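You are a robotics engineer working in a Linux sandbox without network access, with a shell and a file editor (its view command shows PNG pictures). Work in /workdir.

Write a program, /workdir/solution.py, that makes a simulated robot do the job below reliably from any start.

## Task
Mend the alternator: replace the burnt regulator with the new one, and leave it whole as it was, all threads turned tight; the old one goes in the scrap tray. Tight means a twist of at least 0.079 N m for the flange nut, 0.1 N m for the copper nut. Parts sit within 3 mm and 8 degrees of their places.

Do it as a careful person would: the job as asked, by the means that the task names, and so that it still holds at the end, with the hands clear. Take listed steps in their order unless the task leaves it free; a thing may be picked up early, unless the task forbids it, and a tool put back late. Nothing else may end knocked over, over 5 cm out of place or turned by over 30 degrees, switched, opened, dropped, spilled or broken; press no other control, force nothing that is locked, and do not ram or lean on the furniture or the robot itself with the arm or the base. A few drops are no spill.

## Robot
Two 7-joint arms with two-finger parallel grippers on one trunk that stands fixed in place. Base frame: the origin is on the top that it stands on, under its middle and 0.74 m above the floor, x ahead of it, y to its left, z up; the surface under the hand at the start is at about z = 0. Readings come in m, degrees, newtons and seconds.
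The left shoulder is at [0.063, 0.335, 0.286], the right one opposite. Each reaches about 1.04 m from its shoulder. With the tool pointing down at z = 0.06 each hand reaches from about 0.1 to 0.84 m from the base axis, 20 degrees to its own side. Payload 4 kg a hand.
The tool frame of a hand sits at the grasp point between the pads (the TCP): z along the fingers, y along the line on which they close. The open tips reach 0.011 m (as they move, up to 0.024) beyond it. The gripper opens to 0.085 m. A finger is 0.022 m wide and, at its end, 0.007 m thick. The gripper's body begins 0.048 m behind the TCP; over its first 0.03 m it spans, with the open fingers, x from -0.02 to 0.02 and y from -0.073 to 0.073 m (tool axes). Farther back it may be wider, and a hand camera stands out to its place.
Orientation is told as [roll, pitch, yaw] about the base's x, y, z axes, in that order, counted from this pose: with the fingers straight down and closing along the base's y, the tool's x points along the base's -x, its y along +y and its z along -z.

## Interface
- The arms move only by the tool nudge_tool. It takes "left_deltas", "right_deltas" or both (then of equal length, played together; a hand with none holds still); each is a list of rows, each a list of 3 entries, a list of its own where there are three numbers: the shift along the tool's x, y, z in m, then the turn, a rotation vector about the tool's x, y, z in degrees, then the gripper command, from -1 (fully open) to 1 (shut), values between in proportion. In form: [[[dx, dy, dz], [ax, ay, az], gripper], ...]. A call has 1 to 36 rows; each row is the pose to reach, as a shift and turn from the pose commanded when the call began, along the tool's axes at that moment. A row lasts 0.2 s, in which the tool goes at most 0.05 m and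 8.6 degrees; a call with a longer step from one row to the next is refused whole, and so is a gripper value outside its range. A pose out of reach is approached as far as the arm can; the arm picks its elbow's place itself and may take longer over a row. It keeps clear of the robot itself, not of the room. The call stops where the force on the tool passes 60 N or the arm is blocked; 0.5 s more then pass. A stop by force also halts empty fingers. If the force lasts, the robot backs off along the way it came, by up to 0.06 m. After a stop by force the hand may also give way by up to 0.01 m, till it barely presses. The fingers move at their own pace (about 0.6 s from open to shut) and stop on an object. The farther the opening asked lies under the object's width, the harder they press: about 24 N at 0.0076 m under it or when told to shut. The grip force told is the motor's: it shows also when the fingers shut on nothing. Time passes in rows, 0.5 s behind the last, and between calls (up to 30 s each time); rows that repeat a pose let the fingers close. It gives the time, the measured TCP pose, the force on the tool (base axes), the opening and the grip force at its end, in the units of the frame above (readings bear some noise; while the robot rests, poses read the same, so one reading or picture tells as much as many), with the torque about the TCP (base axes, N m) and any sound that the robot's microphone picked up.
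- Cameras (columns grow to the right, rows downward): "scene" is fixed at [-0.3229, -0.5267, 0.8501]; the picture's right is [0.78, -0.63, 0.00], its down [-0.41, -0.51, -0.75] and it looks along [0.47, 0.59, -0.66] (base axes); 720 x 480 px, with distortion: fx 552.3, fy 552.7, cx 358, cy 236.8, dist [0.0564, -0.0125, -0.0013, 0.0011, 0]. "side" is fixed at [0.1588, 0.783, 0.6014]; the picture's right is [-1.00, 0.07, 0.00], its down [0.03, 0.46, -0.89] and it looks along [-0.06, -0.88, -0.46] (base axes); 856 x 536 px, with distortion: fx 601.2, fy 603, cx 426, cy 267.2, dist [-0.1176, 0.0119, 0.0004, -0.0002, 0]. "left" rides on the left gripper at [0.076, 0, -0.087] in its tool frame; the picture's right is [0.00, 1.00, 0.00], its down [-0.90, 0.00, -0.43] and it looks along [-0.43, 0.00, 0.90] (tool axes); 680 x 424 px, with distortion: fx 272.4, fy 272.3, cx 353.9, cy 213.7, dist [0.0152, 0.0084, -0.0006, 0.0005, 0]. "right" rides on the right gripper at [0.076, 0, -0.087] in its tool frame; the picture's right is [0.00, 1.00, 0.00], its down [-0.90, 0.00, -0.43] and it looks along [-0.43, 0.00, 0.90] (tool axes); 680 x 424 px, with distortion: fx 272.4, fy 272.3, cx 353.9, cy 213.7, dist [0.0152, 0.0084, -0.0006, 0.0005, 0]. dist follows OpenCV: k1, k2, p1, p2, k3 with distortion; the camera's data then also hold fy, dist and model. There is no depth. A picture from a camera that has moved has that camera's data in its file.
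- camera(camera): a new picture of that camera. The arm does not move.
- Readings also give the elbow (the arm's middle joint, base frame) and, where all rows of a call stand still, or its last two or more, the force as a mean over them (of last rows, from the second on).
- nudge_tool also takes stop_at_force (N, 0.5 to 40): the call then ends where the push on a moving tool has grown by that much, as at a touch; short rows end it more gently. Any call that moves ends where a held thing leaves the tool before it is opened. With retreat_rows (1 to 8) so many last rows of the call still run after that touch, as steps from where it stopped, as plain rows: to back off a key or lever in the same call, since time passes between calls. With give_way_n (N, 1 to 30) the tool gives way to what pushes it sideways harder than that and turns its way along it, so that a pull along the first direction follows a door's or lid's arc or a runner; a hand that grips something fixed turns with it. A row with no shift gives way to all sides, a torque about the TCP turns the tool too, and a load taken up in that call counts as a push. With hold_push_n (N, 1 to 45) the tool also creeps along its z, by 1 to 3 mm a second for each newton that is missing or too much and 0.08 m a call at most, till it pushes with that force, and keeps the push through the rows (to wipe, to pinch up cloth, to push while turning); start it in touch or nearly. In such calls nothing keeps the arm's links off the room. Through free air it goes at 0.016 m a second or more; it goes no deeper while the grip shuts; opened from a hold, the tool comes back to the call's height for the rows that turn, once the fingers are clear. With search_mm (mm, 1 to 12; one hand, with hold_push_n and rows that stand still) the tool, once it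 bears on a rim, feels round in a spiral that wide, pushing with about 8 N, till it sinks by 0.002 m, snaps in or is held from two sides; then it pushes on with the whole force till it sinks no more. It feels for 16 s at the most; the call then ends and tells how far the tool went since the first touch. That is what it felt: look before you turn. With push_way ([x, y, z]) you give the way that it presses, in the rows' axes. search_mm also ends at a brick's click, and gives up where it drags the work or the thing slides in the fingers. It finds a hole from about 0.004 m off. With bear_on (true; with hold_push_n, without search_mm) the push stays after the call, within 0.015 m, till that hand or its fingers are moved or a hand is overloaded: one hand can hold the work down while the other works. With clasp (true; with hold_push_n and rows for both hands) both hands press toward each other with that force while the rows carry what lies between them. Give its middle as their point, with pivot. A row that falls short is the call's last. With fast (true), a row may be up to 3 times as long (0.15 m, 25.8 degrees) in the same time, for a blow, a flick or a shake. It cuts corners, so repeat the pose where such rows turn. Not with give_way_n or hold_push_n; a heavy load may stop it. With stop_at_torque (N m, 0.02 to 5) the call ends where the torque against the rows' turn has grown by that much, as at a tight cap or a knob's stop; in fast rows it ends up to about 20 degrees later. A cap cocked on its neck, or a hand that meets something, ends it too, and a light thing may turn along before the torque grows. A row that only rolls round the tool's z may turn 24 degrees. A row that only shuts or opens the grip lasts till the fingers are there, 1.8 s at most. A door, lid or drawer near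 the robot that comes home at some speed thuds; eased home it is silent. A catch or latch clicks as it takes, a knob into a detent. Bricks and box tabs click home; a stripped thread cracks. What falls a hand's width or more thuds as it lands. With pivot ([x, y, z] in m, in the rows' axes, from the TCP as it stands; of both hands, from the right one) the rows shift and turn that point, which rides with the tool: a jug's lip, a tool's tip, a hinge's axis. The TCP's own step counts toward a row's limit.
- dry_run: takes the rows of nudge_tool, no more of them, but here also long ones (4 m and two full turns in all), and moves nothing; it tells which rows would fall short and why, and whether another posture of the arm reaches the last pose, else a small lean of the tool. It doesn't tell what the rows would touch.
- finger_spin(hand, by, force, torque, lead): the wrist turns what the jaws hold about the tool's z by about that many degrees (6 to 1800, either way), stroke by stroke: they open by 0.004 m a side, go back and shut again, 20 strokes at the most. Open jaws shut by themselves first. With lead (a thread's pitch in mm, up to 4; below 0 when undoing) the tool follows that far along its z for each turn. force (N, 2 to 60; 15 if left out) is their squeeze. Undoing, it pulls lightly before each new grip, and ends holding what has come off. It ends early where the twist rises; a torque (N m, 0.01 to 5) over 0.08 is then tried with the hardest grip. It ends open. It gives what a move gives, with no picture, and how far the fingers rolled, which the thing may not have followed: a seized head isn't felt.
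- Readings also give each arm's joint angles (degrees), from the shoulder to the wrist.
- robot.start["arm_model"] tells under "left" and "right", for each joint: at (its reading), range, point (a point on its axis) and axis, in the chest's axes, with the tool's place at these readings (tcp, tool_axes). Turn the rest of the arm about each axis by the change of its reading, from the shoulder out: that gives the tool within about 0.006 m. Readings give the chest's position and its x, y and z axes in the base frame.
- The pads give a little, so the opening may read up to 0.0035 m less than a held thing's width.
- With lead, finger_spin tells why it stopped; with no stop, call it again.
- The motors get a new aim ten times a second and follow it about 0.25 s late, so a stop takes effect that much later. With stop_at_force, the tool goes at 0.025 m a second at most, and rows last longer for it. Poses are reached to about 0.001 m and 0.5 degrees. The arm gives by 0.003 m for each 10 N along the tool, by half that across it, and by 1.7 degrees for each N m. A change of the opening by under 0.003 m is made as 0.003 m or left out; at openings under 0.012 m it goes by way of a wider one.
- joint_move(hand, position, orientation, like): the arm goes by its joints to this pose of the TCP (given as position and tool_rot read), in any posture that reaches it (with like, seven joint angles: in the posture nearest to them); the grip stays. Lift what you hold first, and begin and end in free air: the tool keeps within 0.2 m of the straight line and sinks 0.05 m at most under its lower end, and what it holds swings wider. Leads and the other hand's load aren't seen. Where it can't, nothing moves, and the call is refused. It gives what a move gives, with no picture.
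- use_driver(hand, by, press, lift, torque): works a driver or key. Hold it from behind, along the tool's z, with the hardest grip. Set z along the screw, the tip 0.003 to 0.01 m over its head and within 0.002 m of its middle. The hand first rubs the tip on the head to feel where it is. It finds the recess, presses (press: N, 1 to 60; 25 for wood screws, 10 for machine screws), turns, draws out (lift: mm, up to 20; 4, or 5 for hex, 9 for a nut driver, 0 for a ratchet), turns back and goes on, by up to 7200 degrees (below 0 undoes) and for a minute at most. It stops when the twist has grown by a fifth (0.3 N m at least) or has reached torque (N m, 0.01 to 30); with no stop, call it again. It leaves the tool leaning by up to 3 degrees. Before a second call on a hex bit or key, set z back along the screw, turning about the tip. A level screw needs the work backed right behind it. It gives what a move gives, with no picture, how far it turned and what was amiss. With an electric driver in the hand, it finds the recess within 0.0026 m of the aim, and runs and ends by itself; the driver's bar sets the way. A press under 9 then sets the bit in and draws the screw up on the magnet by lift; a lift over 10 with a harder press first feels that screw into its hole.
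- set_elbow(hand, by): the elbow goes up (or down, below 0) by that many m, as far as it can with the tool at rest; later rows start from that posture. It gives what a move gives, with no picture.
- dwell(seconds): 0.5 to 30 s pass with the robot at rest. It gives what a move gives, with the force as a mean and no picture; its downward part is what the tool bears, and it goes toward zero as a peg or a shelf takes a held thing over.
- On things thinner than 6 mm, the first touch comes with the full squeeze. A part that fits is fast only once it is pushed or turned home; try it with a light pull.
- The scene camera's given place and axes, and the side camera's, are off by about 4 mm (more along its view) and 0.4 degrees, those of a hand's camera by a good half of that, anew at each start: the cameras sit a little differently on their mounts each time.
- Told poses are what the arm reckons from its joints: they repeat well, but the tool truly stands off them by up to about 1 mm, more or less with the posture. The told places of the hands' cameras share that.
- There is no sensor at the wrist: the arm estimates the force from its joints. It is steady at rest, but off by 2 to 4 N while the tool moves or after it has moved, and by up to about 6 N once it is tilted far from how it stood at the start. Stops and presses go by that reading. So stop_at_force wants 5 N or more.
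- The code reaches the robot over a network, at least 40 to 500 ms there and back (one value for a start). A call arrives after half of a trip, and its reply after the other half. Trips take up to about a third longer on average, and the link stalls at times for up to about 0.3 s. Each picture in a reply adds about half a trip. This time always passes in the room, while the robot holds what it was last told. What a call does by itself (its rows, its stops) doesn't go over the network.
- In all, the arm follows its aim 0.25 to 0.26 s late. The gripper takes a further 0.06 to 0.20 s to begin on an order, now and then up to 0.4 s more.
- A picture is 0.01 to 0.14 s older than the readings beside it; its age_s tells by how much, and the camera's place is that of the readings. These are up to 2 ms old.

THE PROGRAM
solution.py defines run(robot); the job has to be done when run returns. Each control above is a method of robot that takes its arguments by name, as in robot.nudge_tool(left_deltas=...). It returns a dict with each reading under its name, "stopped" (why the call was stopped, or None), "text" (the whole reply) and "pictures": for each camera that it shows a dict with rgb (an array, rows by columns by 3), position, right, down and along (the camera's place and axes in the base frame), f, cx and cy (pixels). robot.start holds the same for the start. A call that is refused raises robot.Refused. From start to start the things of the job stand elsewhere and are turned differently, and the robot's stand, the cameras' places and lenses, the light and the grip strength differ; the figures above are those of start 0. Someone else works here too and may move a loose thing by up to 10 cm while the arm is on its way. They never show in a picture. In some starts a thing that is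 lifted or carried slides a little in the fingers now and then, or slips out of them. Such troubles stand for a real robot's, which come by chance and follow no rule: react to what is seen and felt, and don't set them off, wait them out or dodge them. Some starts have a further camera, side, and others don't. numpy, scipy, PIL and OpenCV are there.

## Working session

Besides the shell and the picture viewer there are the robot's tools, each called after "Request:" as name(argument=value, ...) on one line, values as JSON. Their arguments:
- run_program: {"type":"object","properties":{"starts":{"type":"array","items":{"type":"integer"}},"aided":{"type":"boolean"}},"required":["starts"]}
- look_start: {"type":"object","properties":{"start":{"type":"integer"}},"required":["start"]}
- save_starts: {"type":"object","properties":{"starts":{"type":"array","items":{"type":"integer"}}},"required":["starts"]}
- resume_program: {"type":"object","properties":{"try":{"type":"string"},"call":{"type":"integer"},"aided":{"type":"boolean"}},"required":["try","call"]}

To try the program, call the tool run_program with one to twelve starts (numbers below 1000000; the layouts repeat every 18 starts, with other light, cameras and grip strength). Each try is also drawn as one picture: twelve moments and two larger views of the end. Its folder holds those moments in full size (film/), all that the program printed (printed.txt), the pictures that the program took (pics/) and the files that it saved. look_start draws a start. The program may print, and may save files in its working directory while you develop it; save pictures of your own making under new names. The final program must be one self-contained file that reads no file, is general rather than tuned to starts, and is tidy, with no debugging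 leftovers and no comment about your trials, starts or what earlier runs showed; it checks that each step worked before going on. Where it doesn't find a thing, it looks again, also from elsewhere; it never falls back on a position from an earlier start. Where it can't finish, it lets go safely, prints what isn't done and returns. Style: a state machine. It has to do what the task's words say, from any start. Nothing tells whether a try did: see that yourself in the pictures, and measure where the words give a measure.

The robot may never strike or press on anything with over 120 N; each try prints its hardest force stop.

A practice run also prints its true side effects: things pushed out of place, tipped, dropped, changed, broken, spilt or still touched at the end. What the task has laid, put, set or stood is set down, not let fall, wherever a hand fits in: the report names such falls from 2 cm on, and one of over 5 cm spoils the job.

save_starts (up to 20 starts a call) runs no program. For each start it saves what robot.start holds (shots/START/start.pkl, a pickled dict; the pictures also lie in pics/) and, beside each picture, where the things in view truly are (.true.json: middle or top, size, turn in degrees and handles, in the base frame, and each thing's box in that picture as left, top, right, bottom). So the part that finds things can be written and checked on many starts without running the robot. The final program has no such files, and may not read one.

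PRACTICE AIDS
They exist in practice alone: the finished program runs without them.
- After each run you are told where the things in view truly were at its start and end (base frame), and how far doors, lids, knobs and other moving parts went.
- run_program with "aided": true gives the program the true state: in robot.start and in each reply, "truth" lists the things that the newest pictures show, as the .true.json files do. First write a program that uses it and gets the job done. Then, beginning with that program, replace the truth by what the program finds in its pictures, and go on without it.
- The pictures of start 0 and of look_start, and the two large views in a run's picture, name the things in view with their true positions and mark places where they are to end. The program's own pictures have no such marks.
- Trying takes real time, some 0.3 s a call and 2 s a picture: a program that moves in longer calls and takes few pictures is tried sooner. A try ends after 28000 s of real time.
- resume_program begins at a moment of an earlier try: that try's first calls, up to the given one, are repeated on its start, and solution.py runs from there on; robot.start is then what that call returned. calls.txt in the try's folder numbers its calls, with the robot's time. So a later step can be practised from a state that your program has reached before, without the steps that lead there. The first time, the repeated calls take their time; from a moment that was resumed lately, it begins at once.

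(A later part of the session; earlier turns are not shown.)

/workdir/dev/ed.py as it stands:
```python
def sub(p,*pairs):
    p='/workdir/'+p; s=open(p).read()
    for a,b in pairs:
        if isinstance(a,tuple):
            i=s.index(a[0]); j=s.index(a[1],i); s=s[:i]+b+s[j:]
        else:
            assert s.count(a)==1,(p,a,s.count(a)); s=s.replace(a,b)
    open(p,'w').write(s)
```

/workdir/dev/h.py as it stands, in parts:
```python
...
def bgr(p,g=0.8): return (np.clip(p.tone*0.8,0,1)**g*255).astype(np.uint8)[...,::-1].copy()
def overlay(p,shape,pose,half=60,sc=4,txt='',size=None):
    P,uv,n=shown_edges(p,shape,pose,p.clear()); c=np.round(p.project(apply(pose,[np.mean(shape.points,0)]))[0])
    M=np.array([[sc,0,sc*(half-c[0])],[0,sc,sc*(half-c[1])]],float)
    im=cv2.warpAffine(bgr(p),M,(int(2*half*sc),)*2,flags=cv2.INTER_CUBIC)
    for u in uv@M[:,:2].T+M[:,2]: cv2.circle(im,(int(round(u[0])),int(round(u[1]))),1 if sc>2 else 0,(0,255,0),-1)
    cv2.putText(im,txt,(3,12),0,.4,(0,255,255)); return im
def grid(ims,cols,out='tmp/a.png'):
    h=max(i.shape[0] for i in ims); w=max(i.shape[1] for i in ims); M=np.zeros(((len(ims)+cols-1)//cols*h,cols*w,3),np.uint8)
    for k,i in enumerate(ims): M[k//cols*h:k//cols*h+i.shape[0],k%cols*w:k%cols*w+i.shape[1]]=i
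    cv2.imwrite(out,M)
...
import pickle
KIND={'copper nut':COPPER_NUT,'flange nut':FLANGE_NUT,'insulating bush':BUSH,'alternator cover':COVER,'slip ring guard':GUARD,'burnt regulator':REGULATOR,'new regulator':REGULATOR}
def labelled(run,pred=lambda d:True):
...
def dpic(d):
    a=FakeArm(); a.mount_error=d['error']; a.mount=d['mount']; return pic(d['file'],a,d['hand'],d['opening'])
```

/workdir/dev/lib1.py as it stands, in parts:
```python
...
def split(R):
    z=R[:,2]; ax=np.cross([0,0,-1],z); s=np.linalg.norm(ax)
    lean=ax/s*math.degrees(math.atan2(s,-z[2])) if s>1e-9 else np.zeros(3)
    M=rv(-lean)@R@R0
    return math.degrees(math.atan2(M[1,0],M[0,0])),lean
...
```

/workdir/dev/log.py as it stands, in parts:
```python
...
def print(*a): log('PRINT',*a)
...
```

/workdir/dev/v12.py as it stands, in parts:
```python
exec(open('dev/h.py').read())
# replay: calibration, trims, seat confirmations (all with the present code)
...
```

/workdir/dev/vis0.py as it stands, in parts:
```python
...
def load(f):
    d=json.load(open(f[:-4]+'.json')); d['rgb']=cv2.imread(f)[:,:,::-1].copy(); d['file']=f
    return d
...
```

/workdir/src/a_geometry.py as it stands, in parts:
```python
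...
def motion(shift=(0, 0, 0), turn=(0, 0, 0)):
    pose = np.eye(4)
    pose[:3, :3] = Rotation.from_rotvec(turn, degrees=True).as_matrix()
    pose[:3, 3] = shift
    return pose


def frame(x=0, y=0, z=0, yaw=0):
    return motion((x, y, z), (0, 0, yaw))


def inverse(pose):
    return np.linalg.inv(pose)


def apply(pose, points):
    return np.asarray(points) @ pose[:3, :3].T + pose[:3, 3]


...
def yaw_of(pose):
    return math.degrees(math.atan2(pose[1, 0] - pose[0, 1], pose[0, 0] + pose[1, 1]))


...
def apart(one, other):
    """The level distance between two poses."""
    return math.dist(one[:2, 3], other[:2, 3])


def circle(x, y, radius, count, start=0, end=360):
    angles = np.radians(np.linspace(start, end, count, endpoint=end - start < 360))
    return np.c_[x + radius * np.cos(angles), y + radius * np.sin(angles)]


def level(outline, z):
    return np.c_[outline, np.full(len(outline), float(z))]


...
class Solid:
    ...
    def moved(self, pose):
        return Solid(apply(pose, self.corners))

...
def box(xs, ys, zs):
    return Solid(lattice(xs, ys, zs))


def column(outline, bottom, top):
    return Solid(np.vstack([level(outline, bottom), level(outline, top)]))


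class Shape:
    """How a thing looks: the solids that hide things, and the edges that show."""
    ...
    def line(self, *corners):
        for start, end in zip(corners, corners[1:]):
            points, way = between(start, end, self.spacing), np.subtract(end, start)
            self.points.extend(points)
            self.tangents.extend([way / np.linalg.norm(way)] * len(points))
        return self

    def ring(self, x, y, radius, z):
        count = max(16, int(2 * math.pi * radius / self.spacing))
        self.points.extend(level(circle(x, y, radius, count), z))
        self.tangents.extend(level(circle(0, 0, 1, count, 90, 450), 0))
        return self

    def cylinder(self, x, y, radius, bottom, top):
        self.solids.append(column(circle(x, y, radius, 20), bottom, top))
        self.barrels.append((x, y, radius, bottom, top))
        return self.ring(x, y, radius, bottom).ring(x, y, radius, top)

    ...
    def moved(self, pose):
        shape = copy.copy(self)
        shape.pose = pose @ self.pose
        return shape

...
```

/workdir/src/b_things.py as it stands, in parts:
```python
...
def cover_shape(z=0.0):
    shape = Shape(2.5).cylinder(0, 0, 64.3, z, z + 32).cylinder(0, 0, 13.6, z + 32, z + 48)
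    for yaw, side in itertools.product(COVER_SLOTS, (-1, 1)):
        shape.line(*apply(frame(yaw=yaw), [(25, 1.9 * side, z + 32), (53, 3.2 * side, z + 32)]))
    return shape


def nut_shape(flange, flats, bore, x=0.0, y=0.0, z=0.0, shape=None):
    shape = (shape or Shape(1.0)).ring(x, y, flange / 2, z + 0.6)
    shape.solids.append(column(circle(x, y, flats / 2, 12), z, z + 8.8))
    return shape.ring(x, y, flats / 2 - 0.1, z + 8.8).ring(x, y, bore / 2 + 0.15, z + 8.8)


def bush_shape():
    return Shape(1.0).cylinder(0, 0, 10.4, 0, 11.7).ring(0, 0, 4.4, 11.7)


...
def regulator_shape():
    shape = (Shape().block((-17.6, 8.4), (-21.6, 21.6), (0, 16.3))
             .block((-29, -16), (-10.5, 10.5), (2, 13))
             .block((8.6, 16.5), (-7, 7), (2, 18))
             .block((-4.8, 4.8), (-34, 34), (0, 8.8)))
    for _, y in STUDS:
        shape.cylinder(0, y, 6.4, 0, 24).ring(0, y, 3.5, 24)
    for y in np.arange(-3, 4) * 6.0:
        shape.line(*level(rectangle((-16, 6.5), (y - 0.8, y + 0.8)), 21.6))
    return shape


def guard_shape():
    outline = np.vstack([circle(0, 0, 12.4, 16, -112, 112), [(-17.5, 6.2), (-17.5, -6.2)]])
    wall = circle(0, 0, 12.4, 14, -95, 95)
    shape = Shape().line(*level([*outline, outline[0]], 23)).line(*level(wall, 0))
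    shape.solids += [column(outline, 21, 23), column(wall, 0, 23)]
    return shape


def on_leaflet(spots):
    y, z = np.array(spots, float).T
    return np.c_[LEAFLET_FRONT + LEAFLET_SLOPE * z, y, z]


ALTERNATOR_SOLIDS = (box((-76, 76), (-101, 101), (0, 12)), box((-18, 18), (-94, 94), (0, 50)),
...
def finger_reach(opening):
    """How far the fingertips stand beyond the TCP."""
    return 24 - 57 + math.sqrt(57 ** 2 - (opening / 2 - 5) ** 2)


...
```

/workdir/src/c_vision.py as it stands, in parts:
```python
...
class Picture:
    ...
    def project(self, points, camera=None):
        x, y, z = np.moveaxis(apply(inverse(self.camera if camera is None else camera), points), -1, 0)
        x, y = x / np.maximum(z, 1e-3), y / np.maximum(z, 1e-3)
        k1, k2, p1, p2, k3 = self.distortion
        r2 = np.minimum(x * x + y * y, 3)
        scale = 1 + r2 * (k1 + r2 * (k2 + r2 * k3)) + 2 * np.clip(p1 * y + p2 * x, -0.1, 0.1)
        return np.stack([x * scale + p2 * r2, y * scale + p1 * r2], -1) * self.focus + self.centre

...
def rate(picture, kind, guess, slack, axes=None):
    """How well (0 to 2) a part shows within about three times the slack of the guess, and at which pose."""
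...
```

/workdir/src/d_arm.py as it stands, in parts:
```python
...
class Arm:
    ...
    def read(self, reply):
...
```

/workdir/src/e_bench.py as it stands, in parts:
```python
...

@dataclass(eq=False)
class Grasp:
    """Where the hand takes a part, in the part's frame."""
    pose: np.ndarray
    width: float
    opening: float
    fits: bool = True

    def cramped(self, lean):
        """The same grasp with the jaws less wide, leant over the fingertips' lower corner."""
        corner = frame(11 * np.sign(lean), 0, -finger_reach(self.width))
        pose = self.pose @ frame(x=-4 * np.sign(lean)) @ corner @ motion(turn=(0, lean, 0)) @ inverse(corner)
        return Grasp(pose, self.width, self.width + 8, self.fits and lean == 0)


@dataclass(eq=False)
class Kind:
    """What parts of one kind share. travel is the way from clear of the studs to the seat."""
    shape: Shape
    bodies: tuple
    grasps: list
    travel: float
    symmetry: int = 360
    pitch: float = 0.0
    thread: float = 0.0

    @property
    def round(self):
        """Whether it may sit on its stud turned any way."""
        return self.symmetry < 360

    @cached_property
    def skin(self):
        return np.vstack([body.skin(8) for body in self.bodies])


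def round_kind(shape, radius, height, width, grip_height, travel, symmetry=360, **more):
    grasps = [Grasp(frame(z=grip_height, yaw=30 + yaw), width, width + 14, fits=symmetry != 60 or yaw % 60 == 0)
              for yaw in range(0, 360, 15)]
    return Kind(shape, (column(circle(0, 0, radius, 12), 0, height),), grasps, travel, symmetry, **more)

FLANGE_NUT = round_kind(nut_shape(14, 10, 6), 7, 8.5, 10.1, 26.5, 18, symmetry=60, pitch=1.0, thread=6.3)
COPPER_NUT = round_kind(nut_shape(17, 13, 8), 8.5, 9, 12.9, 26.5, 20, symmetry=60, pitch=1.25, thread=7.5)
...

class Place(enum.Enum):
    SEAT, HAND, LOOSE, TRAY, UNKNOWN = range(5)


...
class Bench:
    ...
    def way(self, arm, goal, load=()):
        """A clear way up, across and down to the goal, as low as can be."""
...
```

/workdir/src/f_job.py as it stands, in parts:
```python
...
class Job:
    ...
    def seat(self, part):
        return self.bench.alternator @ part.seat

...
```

```bash
cd /workdir; python3 - <<'EOF'
import sys; sys.path.insert(0,'dev')
from ed import sub
sub('src/b_things.py',
("""def bush_shape():
    return Shape(1.0).cylinder(0, 0, 10.4, 0, 11.7).ring(0, 0, 4.4, 11.7)
""",'''def lying_nut_shape(flange, flats, bore):
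    shape = Shape(1.0).cylinder(0, 0, flange / 2, 0, 1.2).cylinder(0, 0, 0.53 * flats, 1.2, 8.8)
    return shape.ring(0, 0, bore / 2 + 0.15, 0).ring(0, 0, bore / 2 + 0.15, 8.8)


def bush_shape():
    return Shape(1.0).cylinder(0, 0, 10.4, 0, 11.7).ring(0, 0, 4.4, 0).ring(0, 0, 4.4, 11.7)
'''),
("shape.cylinder(0, y, 6.4, 0, 24).ring(0, y, 3.5, 24)","shape.cylinder(0, y, 6.4, 0, 24).ring(0, y, 3.5, 0).ring(0, y, 3.5, 24)"),
(("def guard_shape():","def on_leaflet"),
'''def guard_shape():
    lid = np.vstack([circle(0, 0, 12.4, 16, -112, 112), [(-17.5, 6.2), (-17.5, -6.2)]])
    outer, inner = (circle(0, 0, radius, 9, -112, 112) for radius in (12.4, 9.2))
    shape = Shape().line(*level([*lid, lid[0]], 23)).line(*level([*lid[-3:], lid[0]], 21))
    shape.line(*level([*outer, *inner[::-1], outer[0]], 0))
    for corner in (*outer[[0, -1]], *inner[[0, -1]]):
        shape.line((*corner, 0), (*corner, 21))
    shape.barrels.append((0, 0, 12.4, 0, 23))
    shape.solids += [column(lid, 21, 23), *(column([*outer[k:k + 2], *inner[k:k + 2]], 0, 23) for k in range(8))]
    return shape


'''))
sub('src/e_bench.py',
(("@dataclass(eq=False)\nclass Grasp","class Place("),
'''@dataclass(eq=False)
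class Grasp:
    """Where the hand takes a part, in the part's frame.

    serves tells whether the part can be fitted from this grasp or, if it is tipped, turned over.
    """
    pose: np.ndarray
    width: float
    opening: float
    serves: bool = True

    def leant(self, lean):
        """The same grasp, leant over the fingertips' lower corner."""
        corner = frame(11 * np.sign(lean), 0, -finger_reach(self.width))
        shift = frame(x=-4 * np.sign(lean))
        return replace(self, pose=self.pose @ shift @ corner @ motion(turn=(0, lean, 0)) @ inverse(corner))

    def cramped(self, lean):
        return replace(self.leant(lean), opening=self.width + 8, serves=self.serves and lean == 0)


@dataclass(eq=False)
class Kind:
    """What parts of one kind share while they rest on the same side.

    travel is the way from clear of the studs to the seat. A tipped kind leans by tilt toward
    its x, and is let go with the hand leaning back by lean.
    """
    shape: Shape
    bodies: tuple
    grasps: list
    travel: float
    symmetry: int = 360
    pitch: float = 0.0
    thread: float = 0.0
    tilt: float = 0.0
    lean: float = 0.0

    @property
    def round(self):
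        """Whether it may lie or sit turned any way."""
        return self.symmetry < 360

    @cached_property
    def skin(self):
        return np.vstack([body.skin(8) for body in self.bodies])

    def tipped(self, tilt, grasps, lean=64, yaw=0, symmetry=360, shape=None):
        """The same part, turned by yaw about its own axis and then tipped over."""
        shape, rest = shape or self.shape, motion(turn=(0, tilt, 0)) @ frame(yaw=yaw)
        points = apply(rest, shape.outline)
        low, high = points.min(0), points.max(0)
        rest = frame(*-(low + high)[:2] / 2, -low[2]) @ rest
        bodies = tuple(body.moved(rest) for body in self.bodies)
        return Kind(shape.moved(rest), bodies, grasps, self.travel, symmetry, tilt=tilt, lean=lean)


def grasps_about(x, y, z, yaws, width, serves=True):
    return [Grasp(frame(x, y, z, yaw), width, width + 14, serves) for yaw in yaws]


def turning(x, z, width, yaws=(0,), lean=0):
    """Grasps of a tipped part at x: those that turn it over, and some that only move it."""
    hands = [frame(x, 0, z, yaw) @ frame(x=0 if lean else 6) for yaw in yaws]
    return ([Grasp(hand, width, width + 14).leant(lean) for hand in hands]
            + grasps_about(x, 0, z, (0, 180), width, serves=False))


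def round_kind(shape, radius, height, width, grip_height, travel, symmetry=360, **more):
    grasps = [Grasp(frame(z=grip_height, yaw=30 + yaw), width, width + 14, symmetry != 60 or yaw % 60 == 0)
              for yaw in range(0, 360, 15)]
    return Kind(shape, (column(circle(0, 0, radius, 12), 0, height),), grasps, travel, symmetry, **more)


def nut_rests(flange, flats, bore, pitch, thread, travel):
    nut = round_kind(nut_shape(flange, flats, bore), flange / 2, 8.8, flats, 26.5, travel, 60,
                     pitch=pitch, thread=thread)
    shape = lying_nut_shape(flange, flats, bore)
    return (nut, nut.tipped(104, turning(-3.5, 26.5, flange), shape=shape),
            nut.tipped(180, turning(0, 26.5, flange, range(0, 360, 15)), symmetry=15, shape=shape))


FLANGE_NUT_RESTS = nut_rests(14, 10.1, 6, pitch=1.0, thread=6.3, travel=18)
COPPER_NUT_RESTS = nut_rests(17, 12.9, 8, pitch=1.25, thread=7.5, travel=20)
BUSH = round_kind(bush_shape(), 10.5, 12, 20.9, 26, 32, symmetry=15)
BUSH_RESTS = BUSH, BUSH.tipped(90, turning(0, 27, 20.9))
COVER = round_kind(cover_shape(), 66, 48, 27.1, 57, 64)
GUARD = Kind(guard_shape(), (box((-17.5, 12.5), (-12.5, 12.5), (0, 23)),),
             grasps_about(2, 0, 35, (0, 180), 24.7)
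             + grasps_about(0, 0, 35, (22, 158, 202, 338), 24.7, serves=False)
             + grasps_about(-2.5, 0, 35, (90, 270), 29.9, serves=False), 27)
GUARD_RESTS = (GUARD, GUARD.tipped(61, turning(0, 27, 24.7), yaw=180),
               GUARD.tipped(90, turning(0, 28, 24.7, lean=26)),
               GUARD.tipped(180, turning(-2.5, 29, 24.7, lean=26)))
REGULATOR = Kind(
    regulator_shape(), (box((-29.4, 16.5), (-21.6, 21.6), (0, 22)), box((-6.4, 6.4), (-46.4, 46.4), (0, 24))),
    grasps_about(-20, 0, 25, (0, 180), 43.9)
    + grasps_about(-6.4, 0, 25, (90, 270), 46, serves=False)
    + grasps_about(-4.4, -24, 25, (90, 270), 26.4, serves=False)
    + grasps_about(-4.4, 24, 25, (90, 270), 26.4, serves=False), 45)
REGULATOR_RESTS = REGULATOR, REGULATOR.tipped(
    180, turning(0, 28, 46, (0, 180), lean=45) + grasps_about(0, -13.6, 28, (90, 270), 43.9, serves=False),
    lean=76, yaw=90)


'''))
sub('dev/h.py',("KIND={'copper nut':COPPER_NUT,'flange nut':FLANGE_NUT,'insulating bush':BUSH,'alternator cover':COVER,'slip ring guard':GUARD,'burnt regulator':REGULATOR,'new regulator':REGULATOR}",
"RESTS={'copper nut':COPPER_NUT_RESTS,'flange nut':FLANGE_NUT_RESTS,'insulating bush':BUSH_RESTS,'alternator cover':(COVER,),'slip ring guard':GUARD_RESTS,'burnt regulator':REGULATOR_RESTS,'new regulator':REGULATOR_RESTS}\nKIND={n:r[0] for n,r in RESTS.items()}"),
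("np.mean(shape.points,0)","np.mean(shape.outline,0)"))
EOF
cat > dev/d3.py <<'EOF'
exec(open('/workdir/dev/h.py').read())
D=pickle.load(open('tmp/drops.pkl','rb')); ims=[]
names=sys.argv[1].split(','); mm=float(sys.argv[2]); S=int(sys.argv[3]); rng=np.random.default_rng(0)
for d in sorted(D,key=lambda d:(d['part'],d['t']['tilt'])):
    if any(n in d['part'] for n in names) and d['mmpx']<0.95:
        p=dpic(d); z0=1000*d['t']['foot_top_z'][0]; z=min((0,4,6),key=lambda z:abs(z-z0-0.7)); t0=time.time()
        R=[(*rate(p,k,frame(*d['c'][:2]+rng.normal(0,1.5,2),z),(2.5,2.5,0,0,0,60)),k) for k in RESTS[d['part']]]
        s,q,k=max(R,key=lambda r:r[0]); tl=d['t']['tilt']; ok=abs(k.tilt-tl)<20 or 'bush' in d['part'] and tl==180 and k.tilt==0
        print(d['run'][14:],d['part'],tl,z0,[round(float(r[0]),2) for r in R],'' if ok else 'WRONG',(q[:2,3]-d['c'][:2]).round(1),round(time.time()-t0,1))
        half=mm/d['mmpx']
        if tl>5 or not ok: ims.append(overlay(p,k.shape,q,half,S/2/half,'%s %d->%d %.2f'%(d['run'][14:],tl,k.tilt,s)))
grid(ims,1280//S)
EOF
python3 dev/d3.py nut,bush,guard 22 180
```

```text
12 copper nut 0 0.0 [1.67, 0.98, 1.62]  [0.4 2. ] 0.3
12 copper nut 0 0.0 [1.86, 1.12, 1.75]  [-0.7  2.1] 0.2
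35 copper nut 0 0.0 [1.76, 1.12, 1.34]  [-0.1  1.9] 0.2
35 copper nut 0 0.0 [1.76, 1.21, 1.35]  [-0.1  1.9] 0.2
14 copper nut 103 1.0 [0.77, 0.94, 0.89]  [-2.5 -0.7] 0.2
14 copper nut 103 1.0 [0.77, 0.87, 0.76]  [-6.9  0.9] 0.1
32 copper nut 105 -2.0 [1.05, 1.24, 1.19]  [-0.9 -0. ] 0.2
32 copper nut 105 -2.0 [1.1, 1.44, 1.18]  [-1.3  0.4] 0.2
13 copper nut 180 6.0 [1.12, 1.13, 1.55]  [-0.4 -0.5] 0.1
13 copper nut 180 6.0 [1.03, 1.14, 1.58]  [-0.3 -0.3] 0.1
31 copper nut 180 0.0 [1.1, 1.12, 1.69]  [-0.4  1.6] 0.2
31 copper nut 180 0.0 [1.18, 1.01, 1.73]  [0.6 0.6] 0.2
14 flange nut 0 0.0 [1.25, 1.03, 1.01]  [-0.8 -0.5] 0.2
14 flange nut 0 0.0 [1.55, 1.19, 1.18]  [-0.6 -2.8] 0.2
17 flange nut 0 0.0 [1.51, 0.97, 1.11]  [-1.3 -1.4] 0.2
17 flange nut 0 0.0 [1.36, 0.92, 1.16]  [-0.5 -2.2] 0.2
6 flange nut 0 0.0 [1.17, 0.89, 0.94]  [-0.4 -0.9] 0.2
6 flange nut 0 0.0 [1.32, 0.86, 1.19]  [ 0.2 -1.4] 0.2
5 flange nut 99 0.0 [0.87, 0.92, 0.73]  [-3.8  1.8] 0.2
5 flange nut 99 0.0 [1.08, 1.08, 1.29] WRONG [-0.6  2.9] 0.2
5 flange nut 99 0.0 [0.91, 0.87, 0.79] WRONG [4.7 0.9] 0.2
6 flange nut 103 -4.0 [0.74, 1.02, 0.88]  [ 0.3 -1.8] 0.2
6 flange nut 103 -4.0 [0.98, 0.96, 1.14] WRONG [ 4.9 -1.5] 0.2
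35 flange nut 105 -2.0 [0.97, 0.99, 1.06] WRONG [2.3 0.3] 0.2
35 flange nut 105 -2.0 [1.13, 1.02, 1.03] WRONG [-0.2 -1. ] 0.2
13 insulating bush 0 0.0 [1.93, 1.09]  [-0.5  0.1] 0.2
13 insulating bush 0 0.0 [1.93, 1.09]  [-0.4  0.1] 0.2
17 insulating bush 0 4.0 [1.78, 0.81]  [-1.3 -1.5] 0.2
17 insulating bush 0 4.0 [1.81, 0.92]  [-0.9 -0.4] 0.2
6 insulating bush 0 0.0 [1.85, 0.91]  [ 1.6 -0.5] 0.2
6 insulating bush 0 0.0 [1.91, 0.92]  [-1.3 -0.7] 0.2
12 insulating bush 90 -1.0 [1.09, 1.69]  [-0.6  1.6] 0.2
12 insulating bush 90 -1.0 [0.85, 1.58]  [ 0.1 -0.6] 0.2
35 insulating bush 90 -2.0 [1.0, 1.61]  [0.4 1.4] 0.2
35 insulating bush 90 -2.0 [0.93, 1.62]  [-0.8  1.5] 0.2
5 insulating bush 180 0.0 [1.82, 1.03]  [ 0.1 -1.2] 0.1
5 insulating bush 180 0.0 [1.8, 1.02]  [ 0.2 -1.2] 0.1
13 slip ring guard 61 -10.0 [0.94, 1.49, 0.52, 0.69]  [-0.5  0.2] 1.2
13 slip ring guard 61 -10.0 [0.87, 1.23, 0.9, 0.8]  [0.3 0.2] 1.0
35 slip ring guard 90 -2.0 [1.12, 1.12, 1.13, 1.21] WRONG [-0.1  1.3] 0.7
35 slip ring guard 90 -2.0 [1.23, 1.16, 1.18, 1.31] WRONG [-0.1  1.4] 0.6
14 slip ring guard 180 0.0 [1.08, 0.94, 0.71, 1.03] WRONG [ 4.5 -4. ] 1.1
14 slip ring guard 180 0.0 [0.85, 0.99, 0.79, 0.96] WRONG [-1.2 -4.7] 1.1
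6 slip ring guard 180 0.0 [1.19, 0.77, 0.71, 1.12] WRONG [ 2.1 -0.4] 1.0
6 slip ring guard 180 0.0 [1.07, 0.72, 0.73, 1.05] WRONG [2.  0.8] 0.9
```

View /workdir/tmp/a.png

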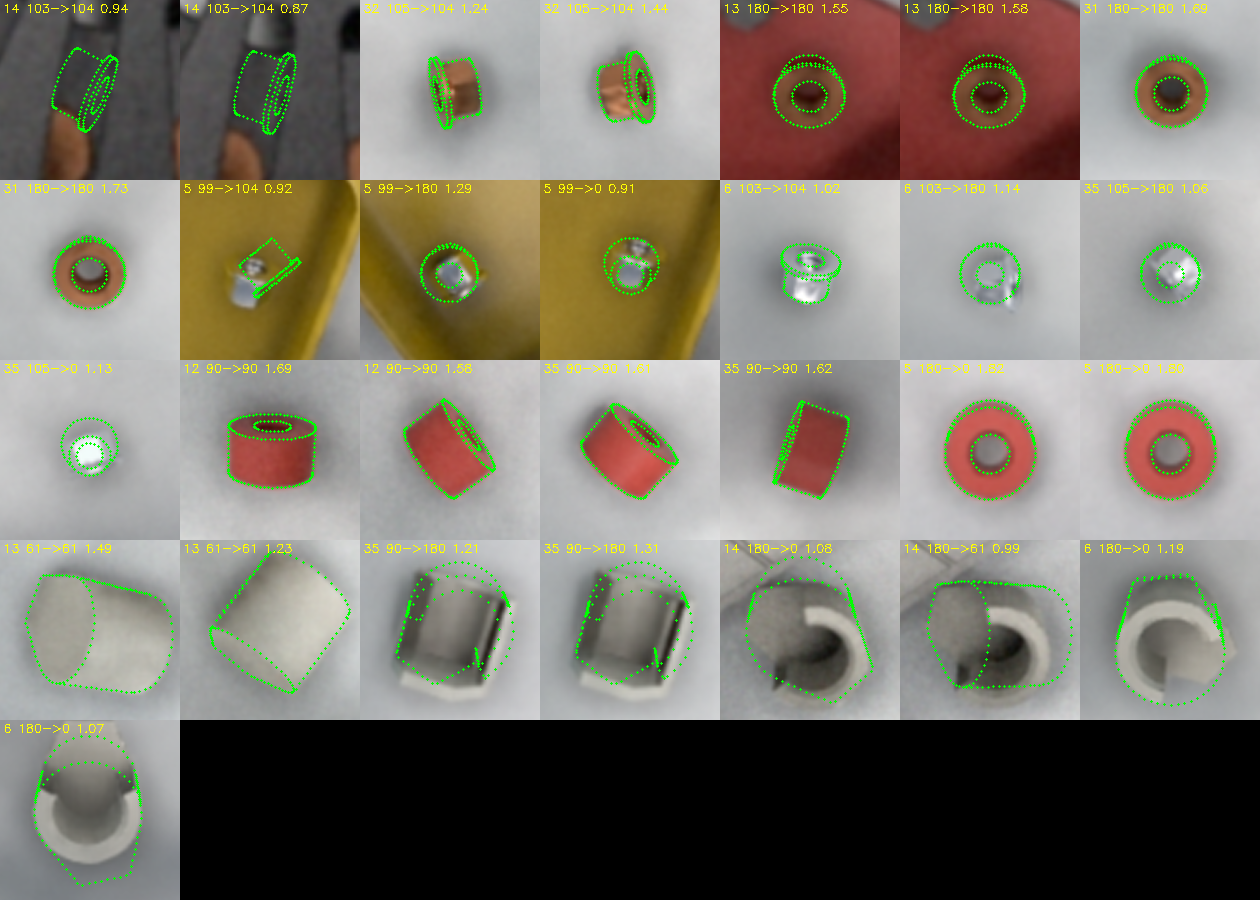

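```bash
cd /workdir; cat > dev/d4.py <<'EOF'
exec(open('/workdir/dev/h.py').read())
D=pickle.load(open('tmp/drops.pkl','rb')); ims=[]
names=sys.argv[1].split(','); mm=float(sys.argv[2]); S=int(sys.argv[3]); lo,hi=map(float,sys.argv[4:6]); last=None
for d in sorted(D,key=lambda d:(d['part'],d['t']['tilt'])):
    tl=d['t']['tilt']
    if any(n in d['part'] for n in names) and d['mmpx']<0.95 and lo<tl<hi:
        p=dpic(d); k=min(RESTS[d['part']],key=lambda k:abs(k.tilt-tl)); z=4 if d['run'].endswith('t5') else 0
        if last is not None and apart(last,p.hand)<5: continue
        last=p.hand
        R=[rate(p,k,frame(*d['c'][:2],z,d['t']['yaw']+a),(0.7,0.7,0,0,0,1 if 'guard' in d['part'] else 60)) for a in (90,270)]
        s,q=max(R,key=lambda r:r[0]); half=mm/d['mmpx']; print(d['t'],[round(float(r[0]),2) for r in R],round(yaw_of(q)))
        a=overlay(p,k.shape,q,half,S/2/half,'%s %d %.2f'%(d['run'][14:],tl,s))
        c=np.round(p.project(apply(q,[np.mean(k.shape.outline,0)]))[0]); sc=S/2/half
        b=cv2.warpAffine(bgr(p),np.array([[sc,0,sc*(half-c[0])],[0,sc,sc*(half-c[1])]]),(S,S),flags=cv2.INTER_CUBIC)
        ims+=[a,cv2.normalize(b,None,0,255,cv2.NORM_MINMAX)]
grid(ims,1280//S)
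EOF
python3 dev/d4.py guard 26 320 80 200
```

```text
{'name': 'slip ring guard', 'centre': [0.308, -0.361, 0.015], 'size': [0.025, 0.03, 0.023], 'yaw': 3.0, 'tilt': 90, 'foot_top_z': [-0.002, 0.031]} [1.13, 0.93] 93
{'name': 'slip ring guard', 'centre': [0.342, 0.18, 0.012], 'size': [0.025, 0.03, 0.023], 'yaw': -48.0, 'tilt': 180, 'foot_top_z': [0.0, 0.023]} [0.8, 0.61] 42
{'name': 'slip ring guard', 'centre': [0.066, -0.181, 0.012], 'size': [0.025, 0.03, 0.023], 'yaw': 110.0, 'tilt': 180, 'foot_top_z': [0.0, 0.023]} [1.18, 0.62] -160
{'name': 'slip ring guard', 'centre': [0.066, -0.181, 0.012], 'size': [0.025, 0.03, 0.023], 'yaw': 110.0, 'tilt': 180, 'foot_top_z': [0.0, 0.023]} [1.22, 0.88] -160
```

View /workdir/tmp/a.png

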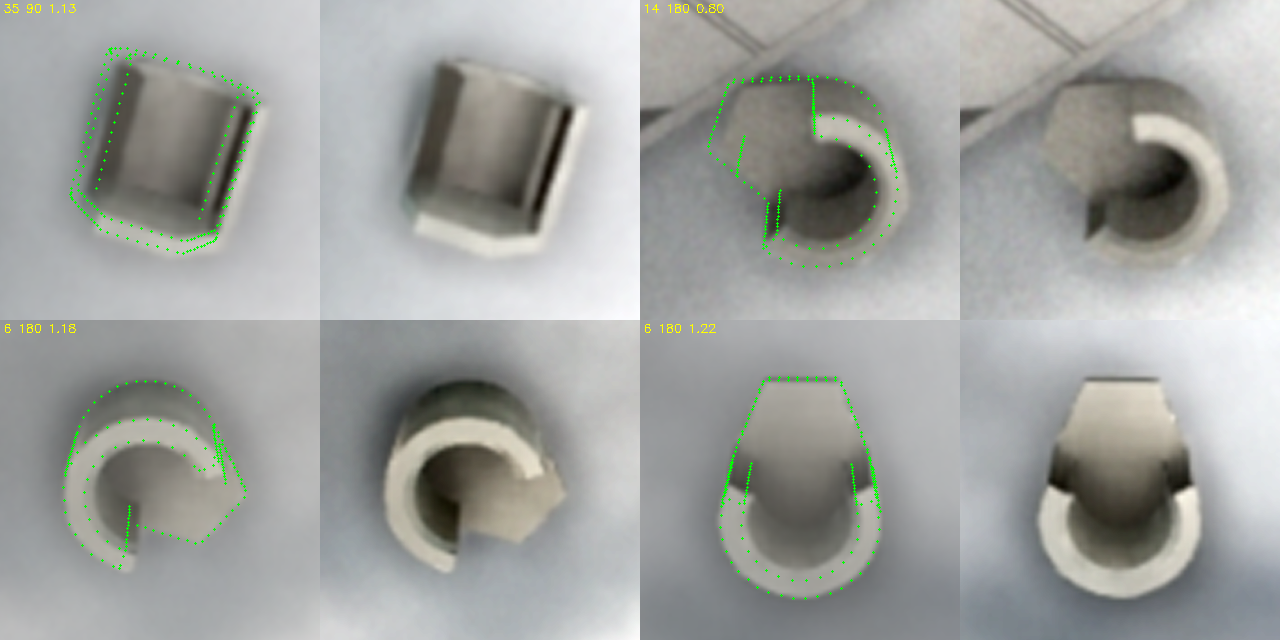

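```bash
cd /workdir; python3 - <<'EOF'
import sys; sys.path.insert(0,'dev')
from ed import sub
sub('src/b_things.py',
(("def guard_shape():","def on_leaflet"),
'''def guard_shape():
    outer, inner = (circle(0, 0, radius, 11, -115, 115) for radius in (12.4, 8.1))
    lid = np.vstack([outer, [(-17.5, 6.2), (-17.5, -6.2)]])
    shape = Shape().line(*level([*lid, lid[0]], 23)).line(*level([*lid[-3:], lid[0]], 20))
    shape.line(*level([*outer, *inner[::-1], outer[0]], 0))
    for corner in (*outer[[0, -1]], *inner[[0, -1]]):
        shape.line((*corner, 0), (*corner, 20))
    shape.barrels.append((0, 0, 12.4, 0, 23))
    shape.solids += [column(lid, 20, 23), *(column([*outer[k:k + 2], *inner[k:k + 2]], 0, 23) for k in range(10))]
    return shape


'''))
EOF
python3 dev/d3.py guard 26 320;  cp tmp/a.png tmp/b.png; python3 dev/d4.py nut 14 213 80 120
```

```text
13 slip ring guard 61 -10.0 [0.91, 1.49, 0.6, 0.71]  [-0.4  0.1] 1.2
13 slip ring guard 61 -10.0 [0.95, 1.26, 0.87, 0.74]  [0.1 0.2] 0.9
35 slip ring guard 90 -2.0 [1.2, 1.15, 1.26, 1.18]  [0.1 1.3] 0.6
35 slip ring guard 90 -2.0 [1.31, 1.18, 1.28, 1.22] WRONG [ 2.2 -0.7] 0.7
14 slip ring guard 180 0.0 [1.03, 0.93, 0.77, 0.99] WRONG [ 4.5 -4. ] 1.0
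14 slip ring guard 180 0.0 [0.99, 0.91, 0.85, 1.09]  [-4.8 -2.7] 1.0
6 slip ring guard 180 0.0 [1.16, 0.72, 0.66, 1.29]  [ 0.1 -1.9] 1.0
6 slip ring guard 180 0.0 [1.17, 0.78, 0.8, 1.39]  [-0.1  0. ] 0.9
{'name': 'copper nut', 'centre': [0.192, 0.115, 0.013], 'size': [0.017, 0.017, 0.009], 'yaw': 165.0, 'tilt': 103, 'foot_top_z': [0.001, 0.026]} [0.83, 0.83] -107
{'name': 'copper nut', 'centre': [0.296, 0.319, 0.007], 'size': [0.017, 0.017, 0.009], 'yaw': 125.0, 'tilt': 105, 'foot_top_z': [-0.002, 0.017]} [1.26, 1.26] 35
{'name': 'copper nut', 'centre': [0.296, 0.319, 0.007], 'size': [0.017, 0.017, 0.009], 'yaw': 125.0, 'tilt': 105, 'foot_top_z': [-0.002, 0.017]} [1.49, 1.5] 34
{'name': 'flange nut', 'centre': [0.18, -0.141, 0.01], 'size': [0.014, 0.014, 0.008], 'yaw': -90.0, 'tilt': 99, 'foot_top_z': [0.0, 0.02]} [0.84, 0.84] -102
{'name': 'flange nut', 'centre': [0.18, -0.141, 0.01], 'size': [0.014, 0.014, 0.008], 'yaw': -90.0, 'tilt': 99, 'foot_top_z': [0.0, 0.02]} [1.1, 0.87] 23
{'name': 'flange nut', 'centre': [0.18, -0.141, 0.01], 'size': [0.014, 0.014, 0.008], 'yaw': -90.0, 'tilt': 99, 'foot_top_z': [0.0, 0.02]} [0.79, 1.01] 24
{'name': 'flange nut', 'centre': [0.013, -0.153, 0.006], 'size': [0.014, 0.014, 0.008], 'yaw': 142.0, 'tilt': 103, 'foot_top_z': [-0.004, 0.016]} [0.96, 0.99] 77
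{'name': 'flange nut', 'centre': [0.013, -0.153, 0.006], 'size': [0.014, 0.014, 0.008], 'yaw': 142.0, 'tilt': 103, 'foot_top_z': [-0.004, 0.016]} [0.9, 0.88] 74
{'name': 'flange nut', 'centre': [-0.005, -0.17, 0.006], 'size': [0.014, 0.014, 0.008], 'yaw': -59.0, 'tilt': 105, 'foot_top_z': [-0.002, 0.014]} [1.02, 0.61] -146
```

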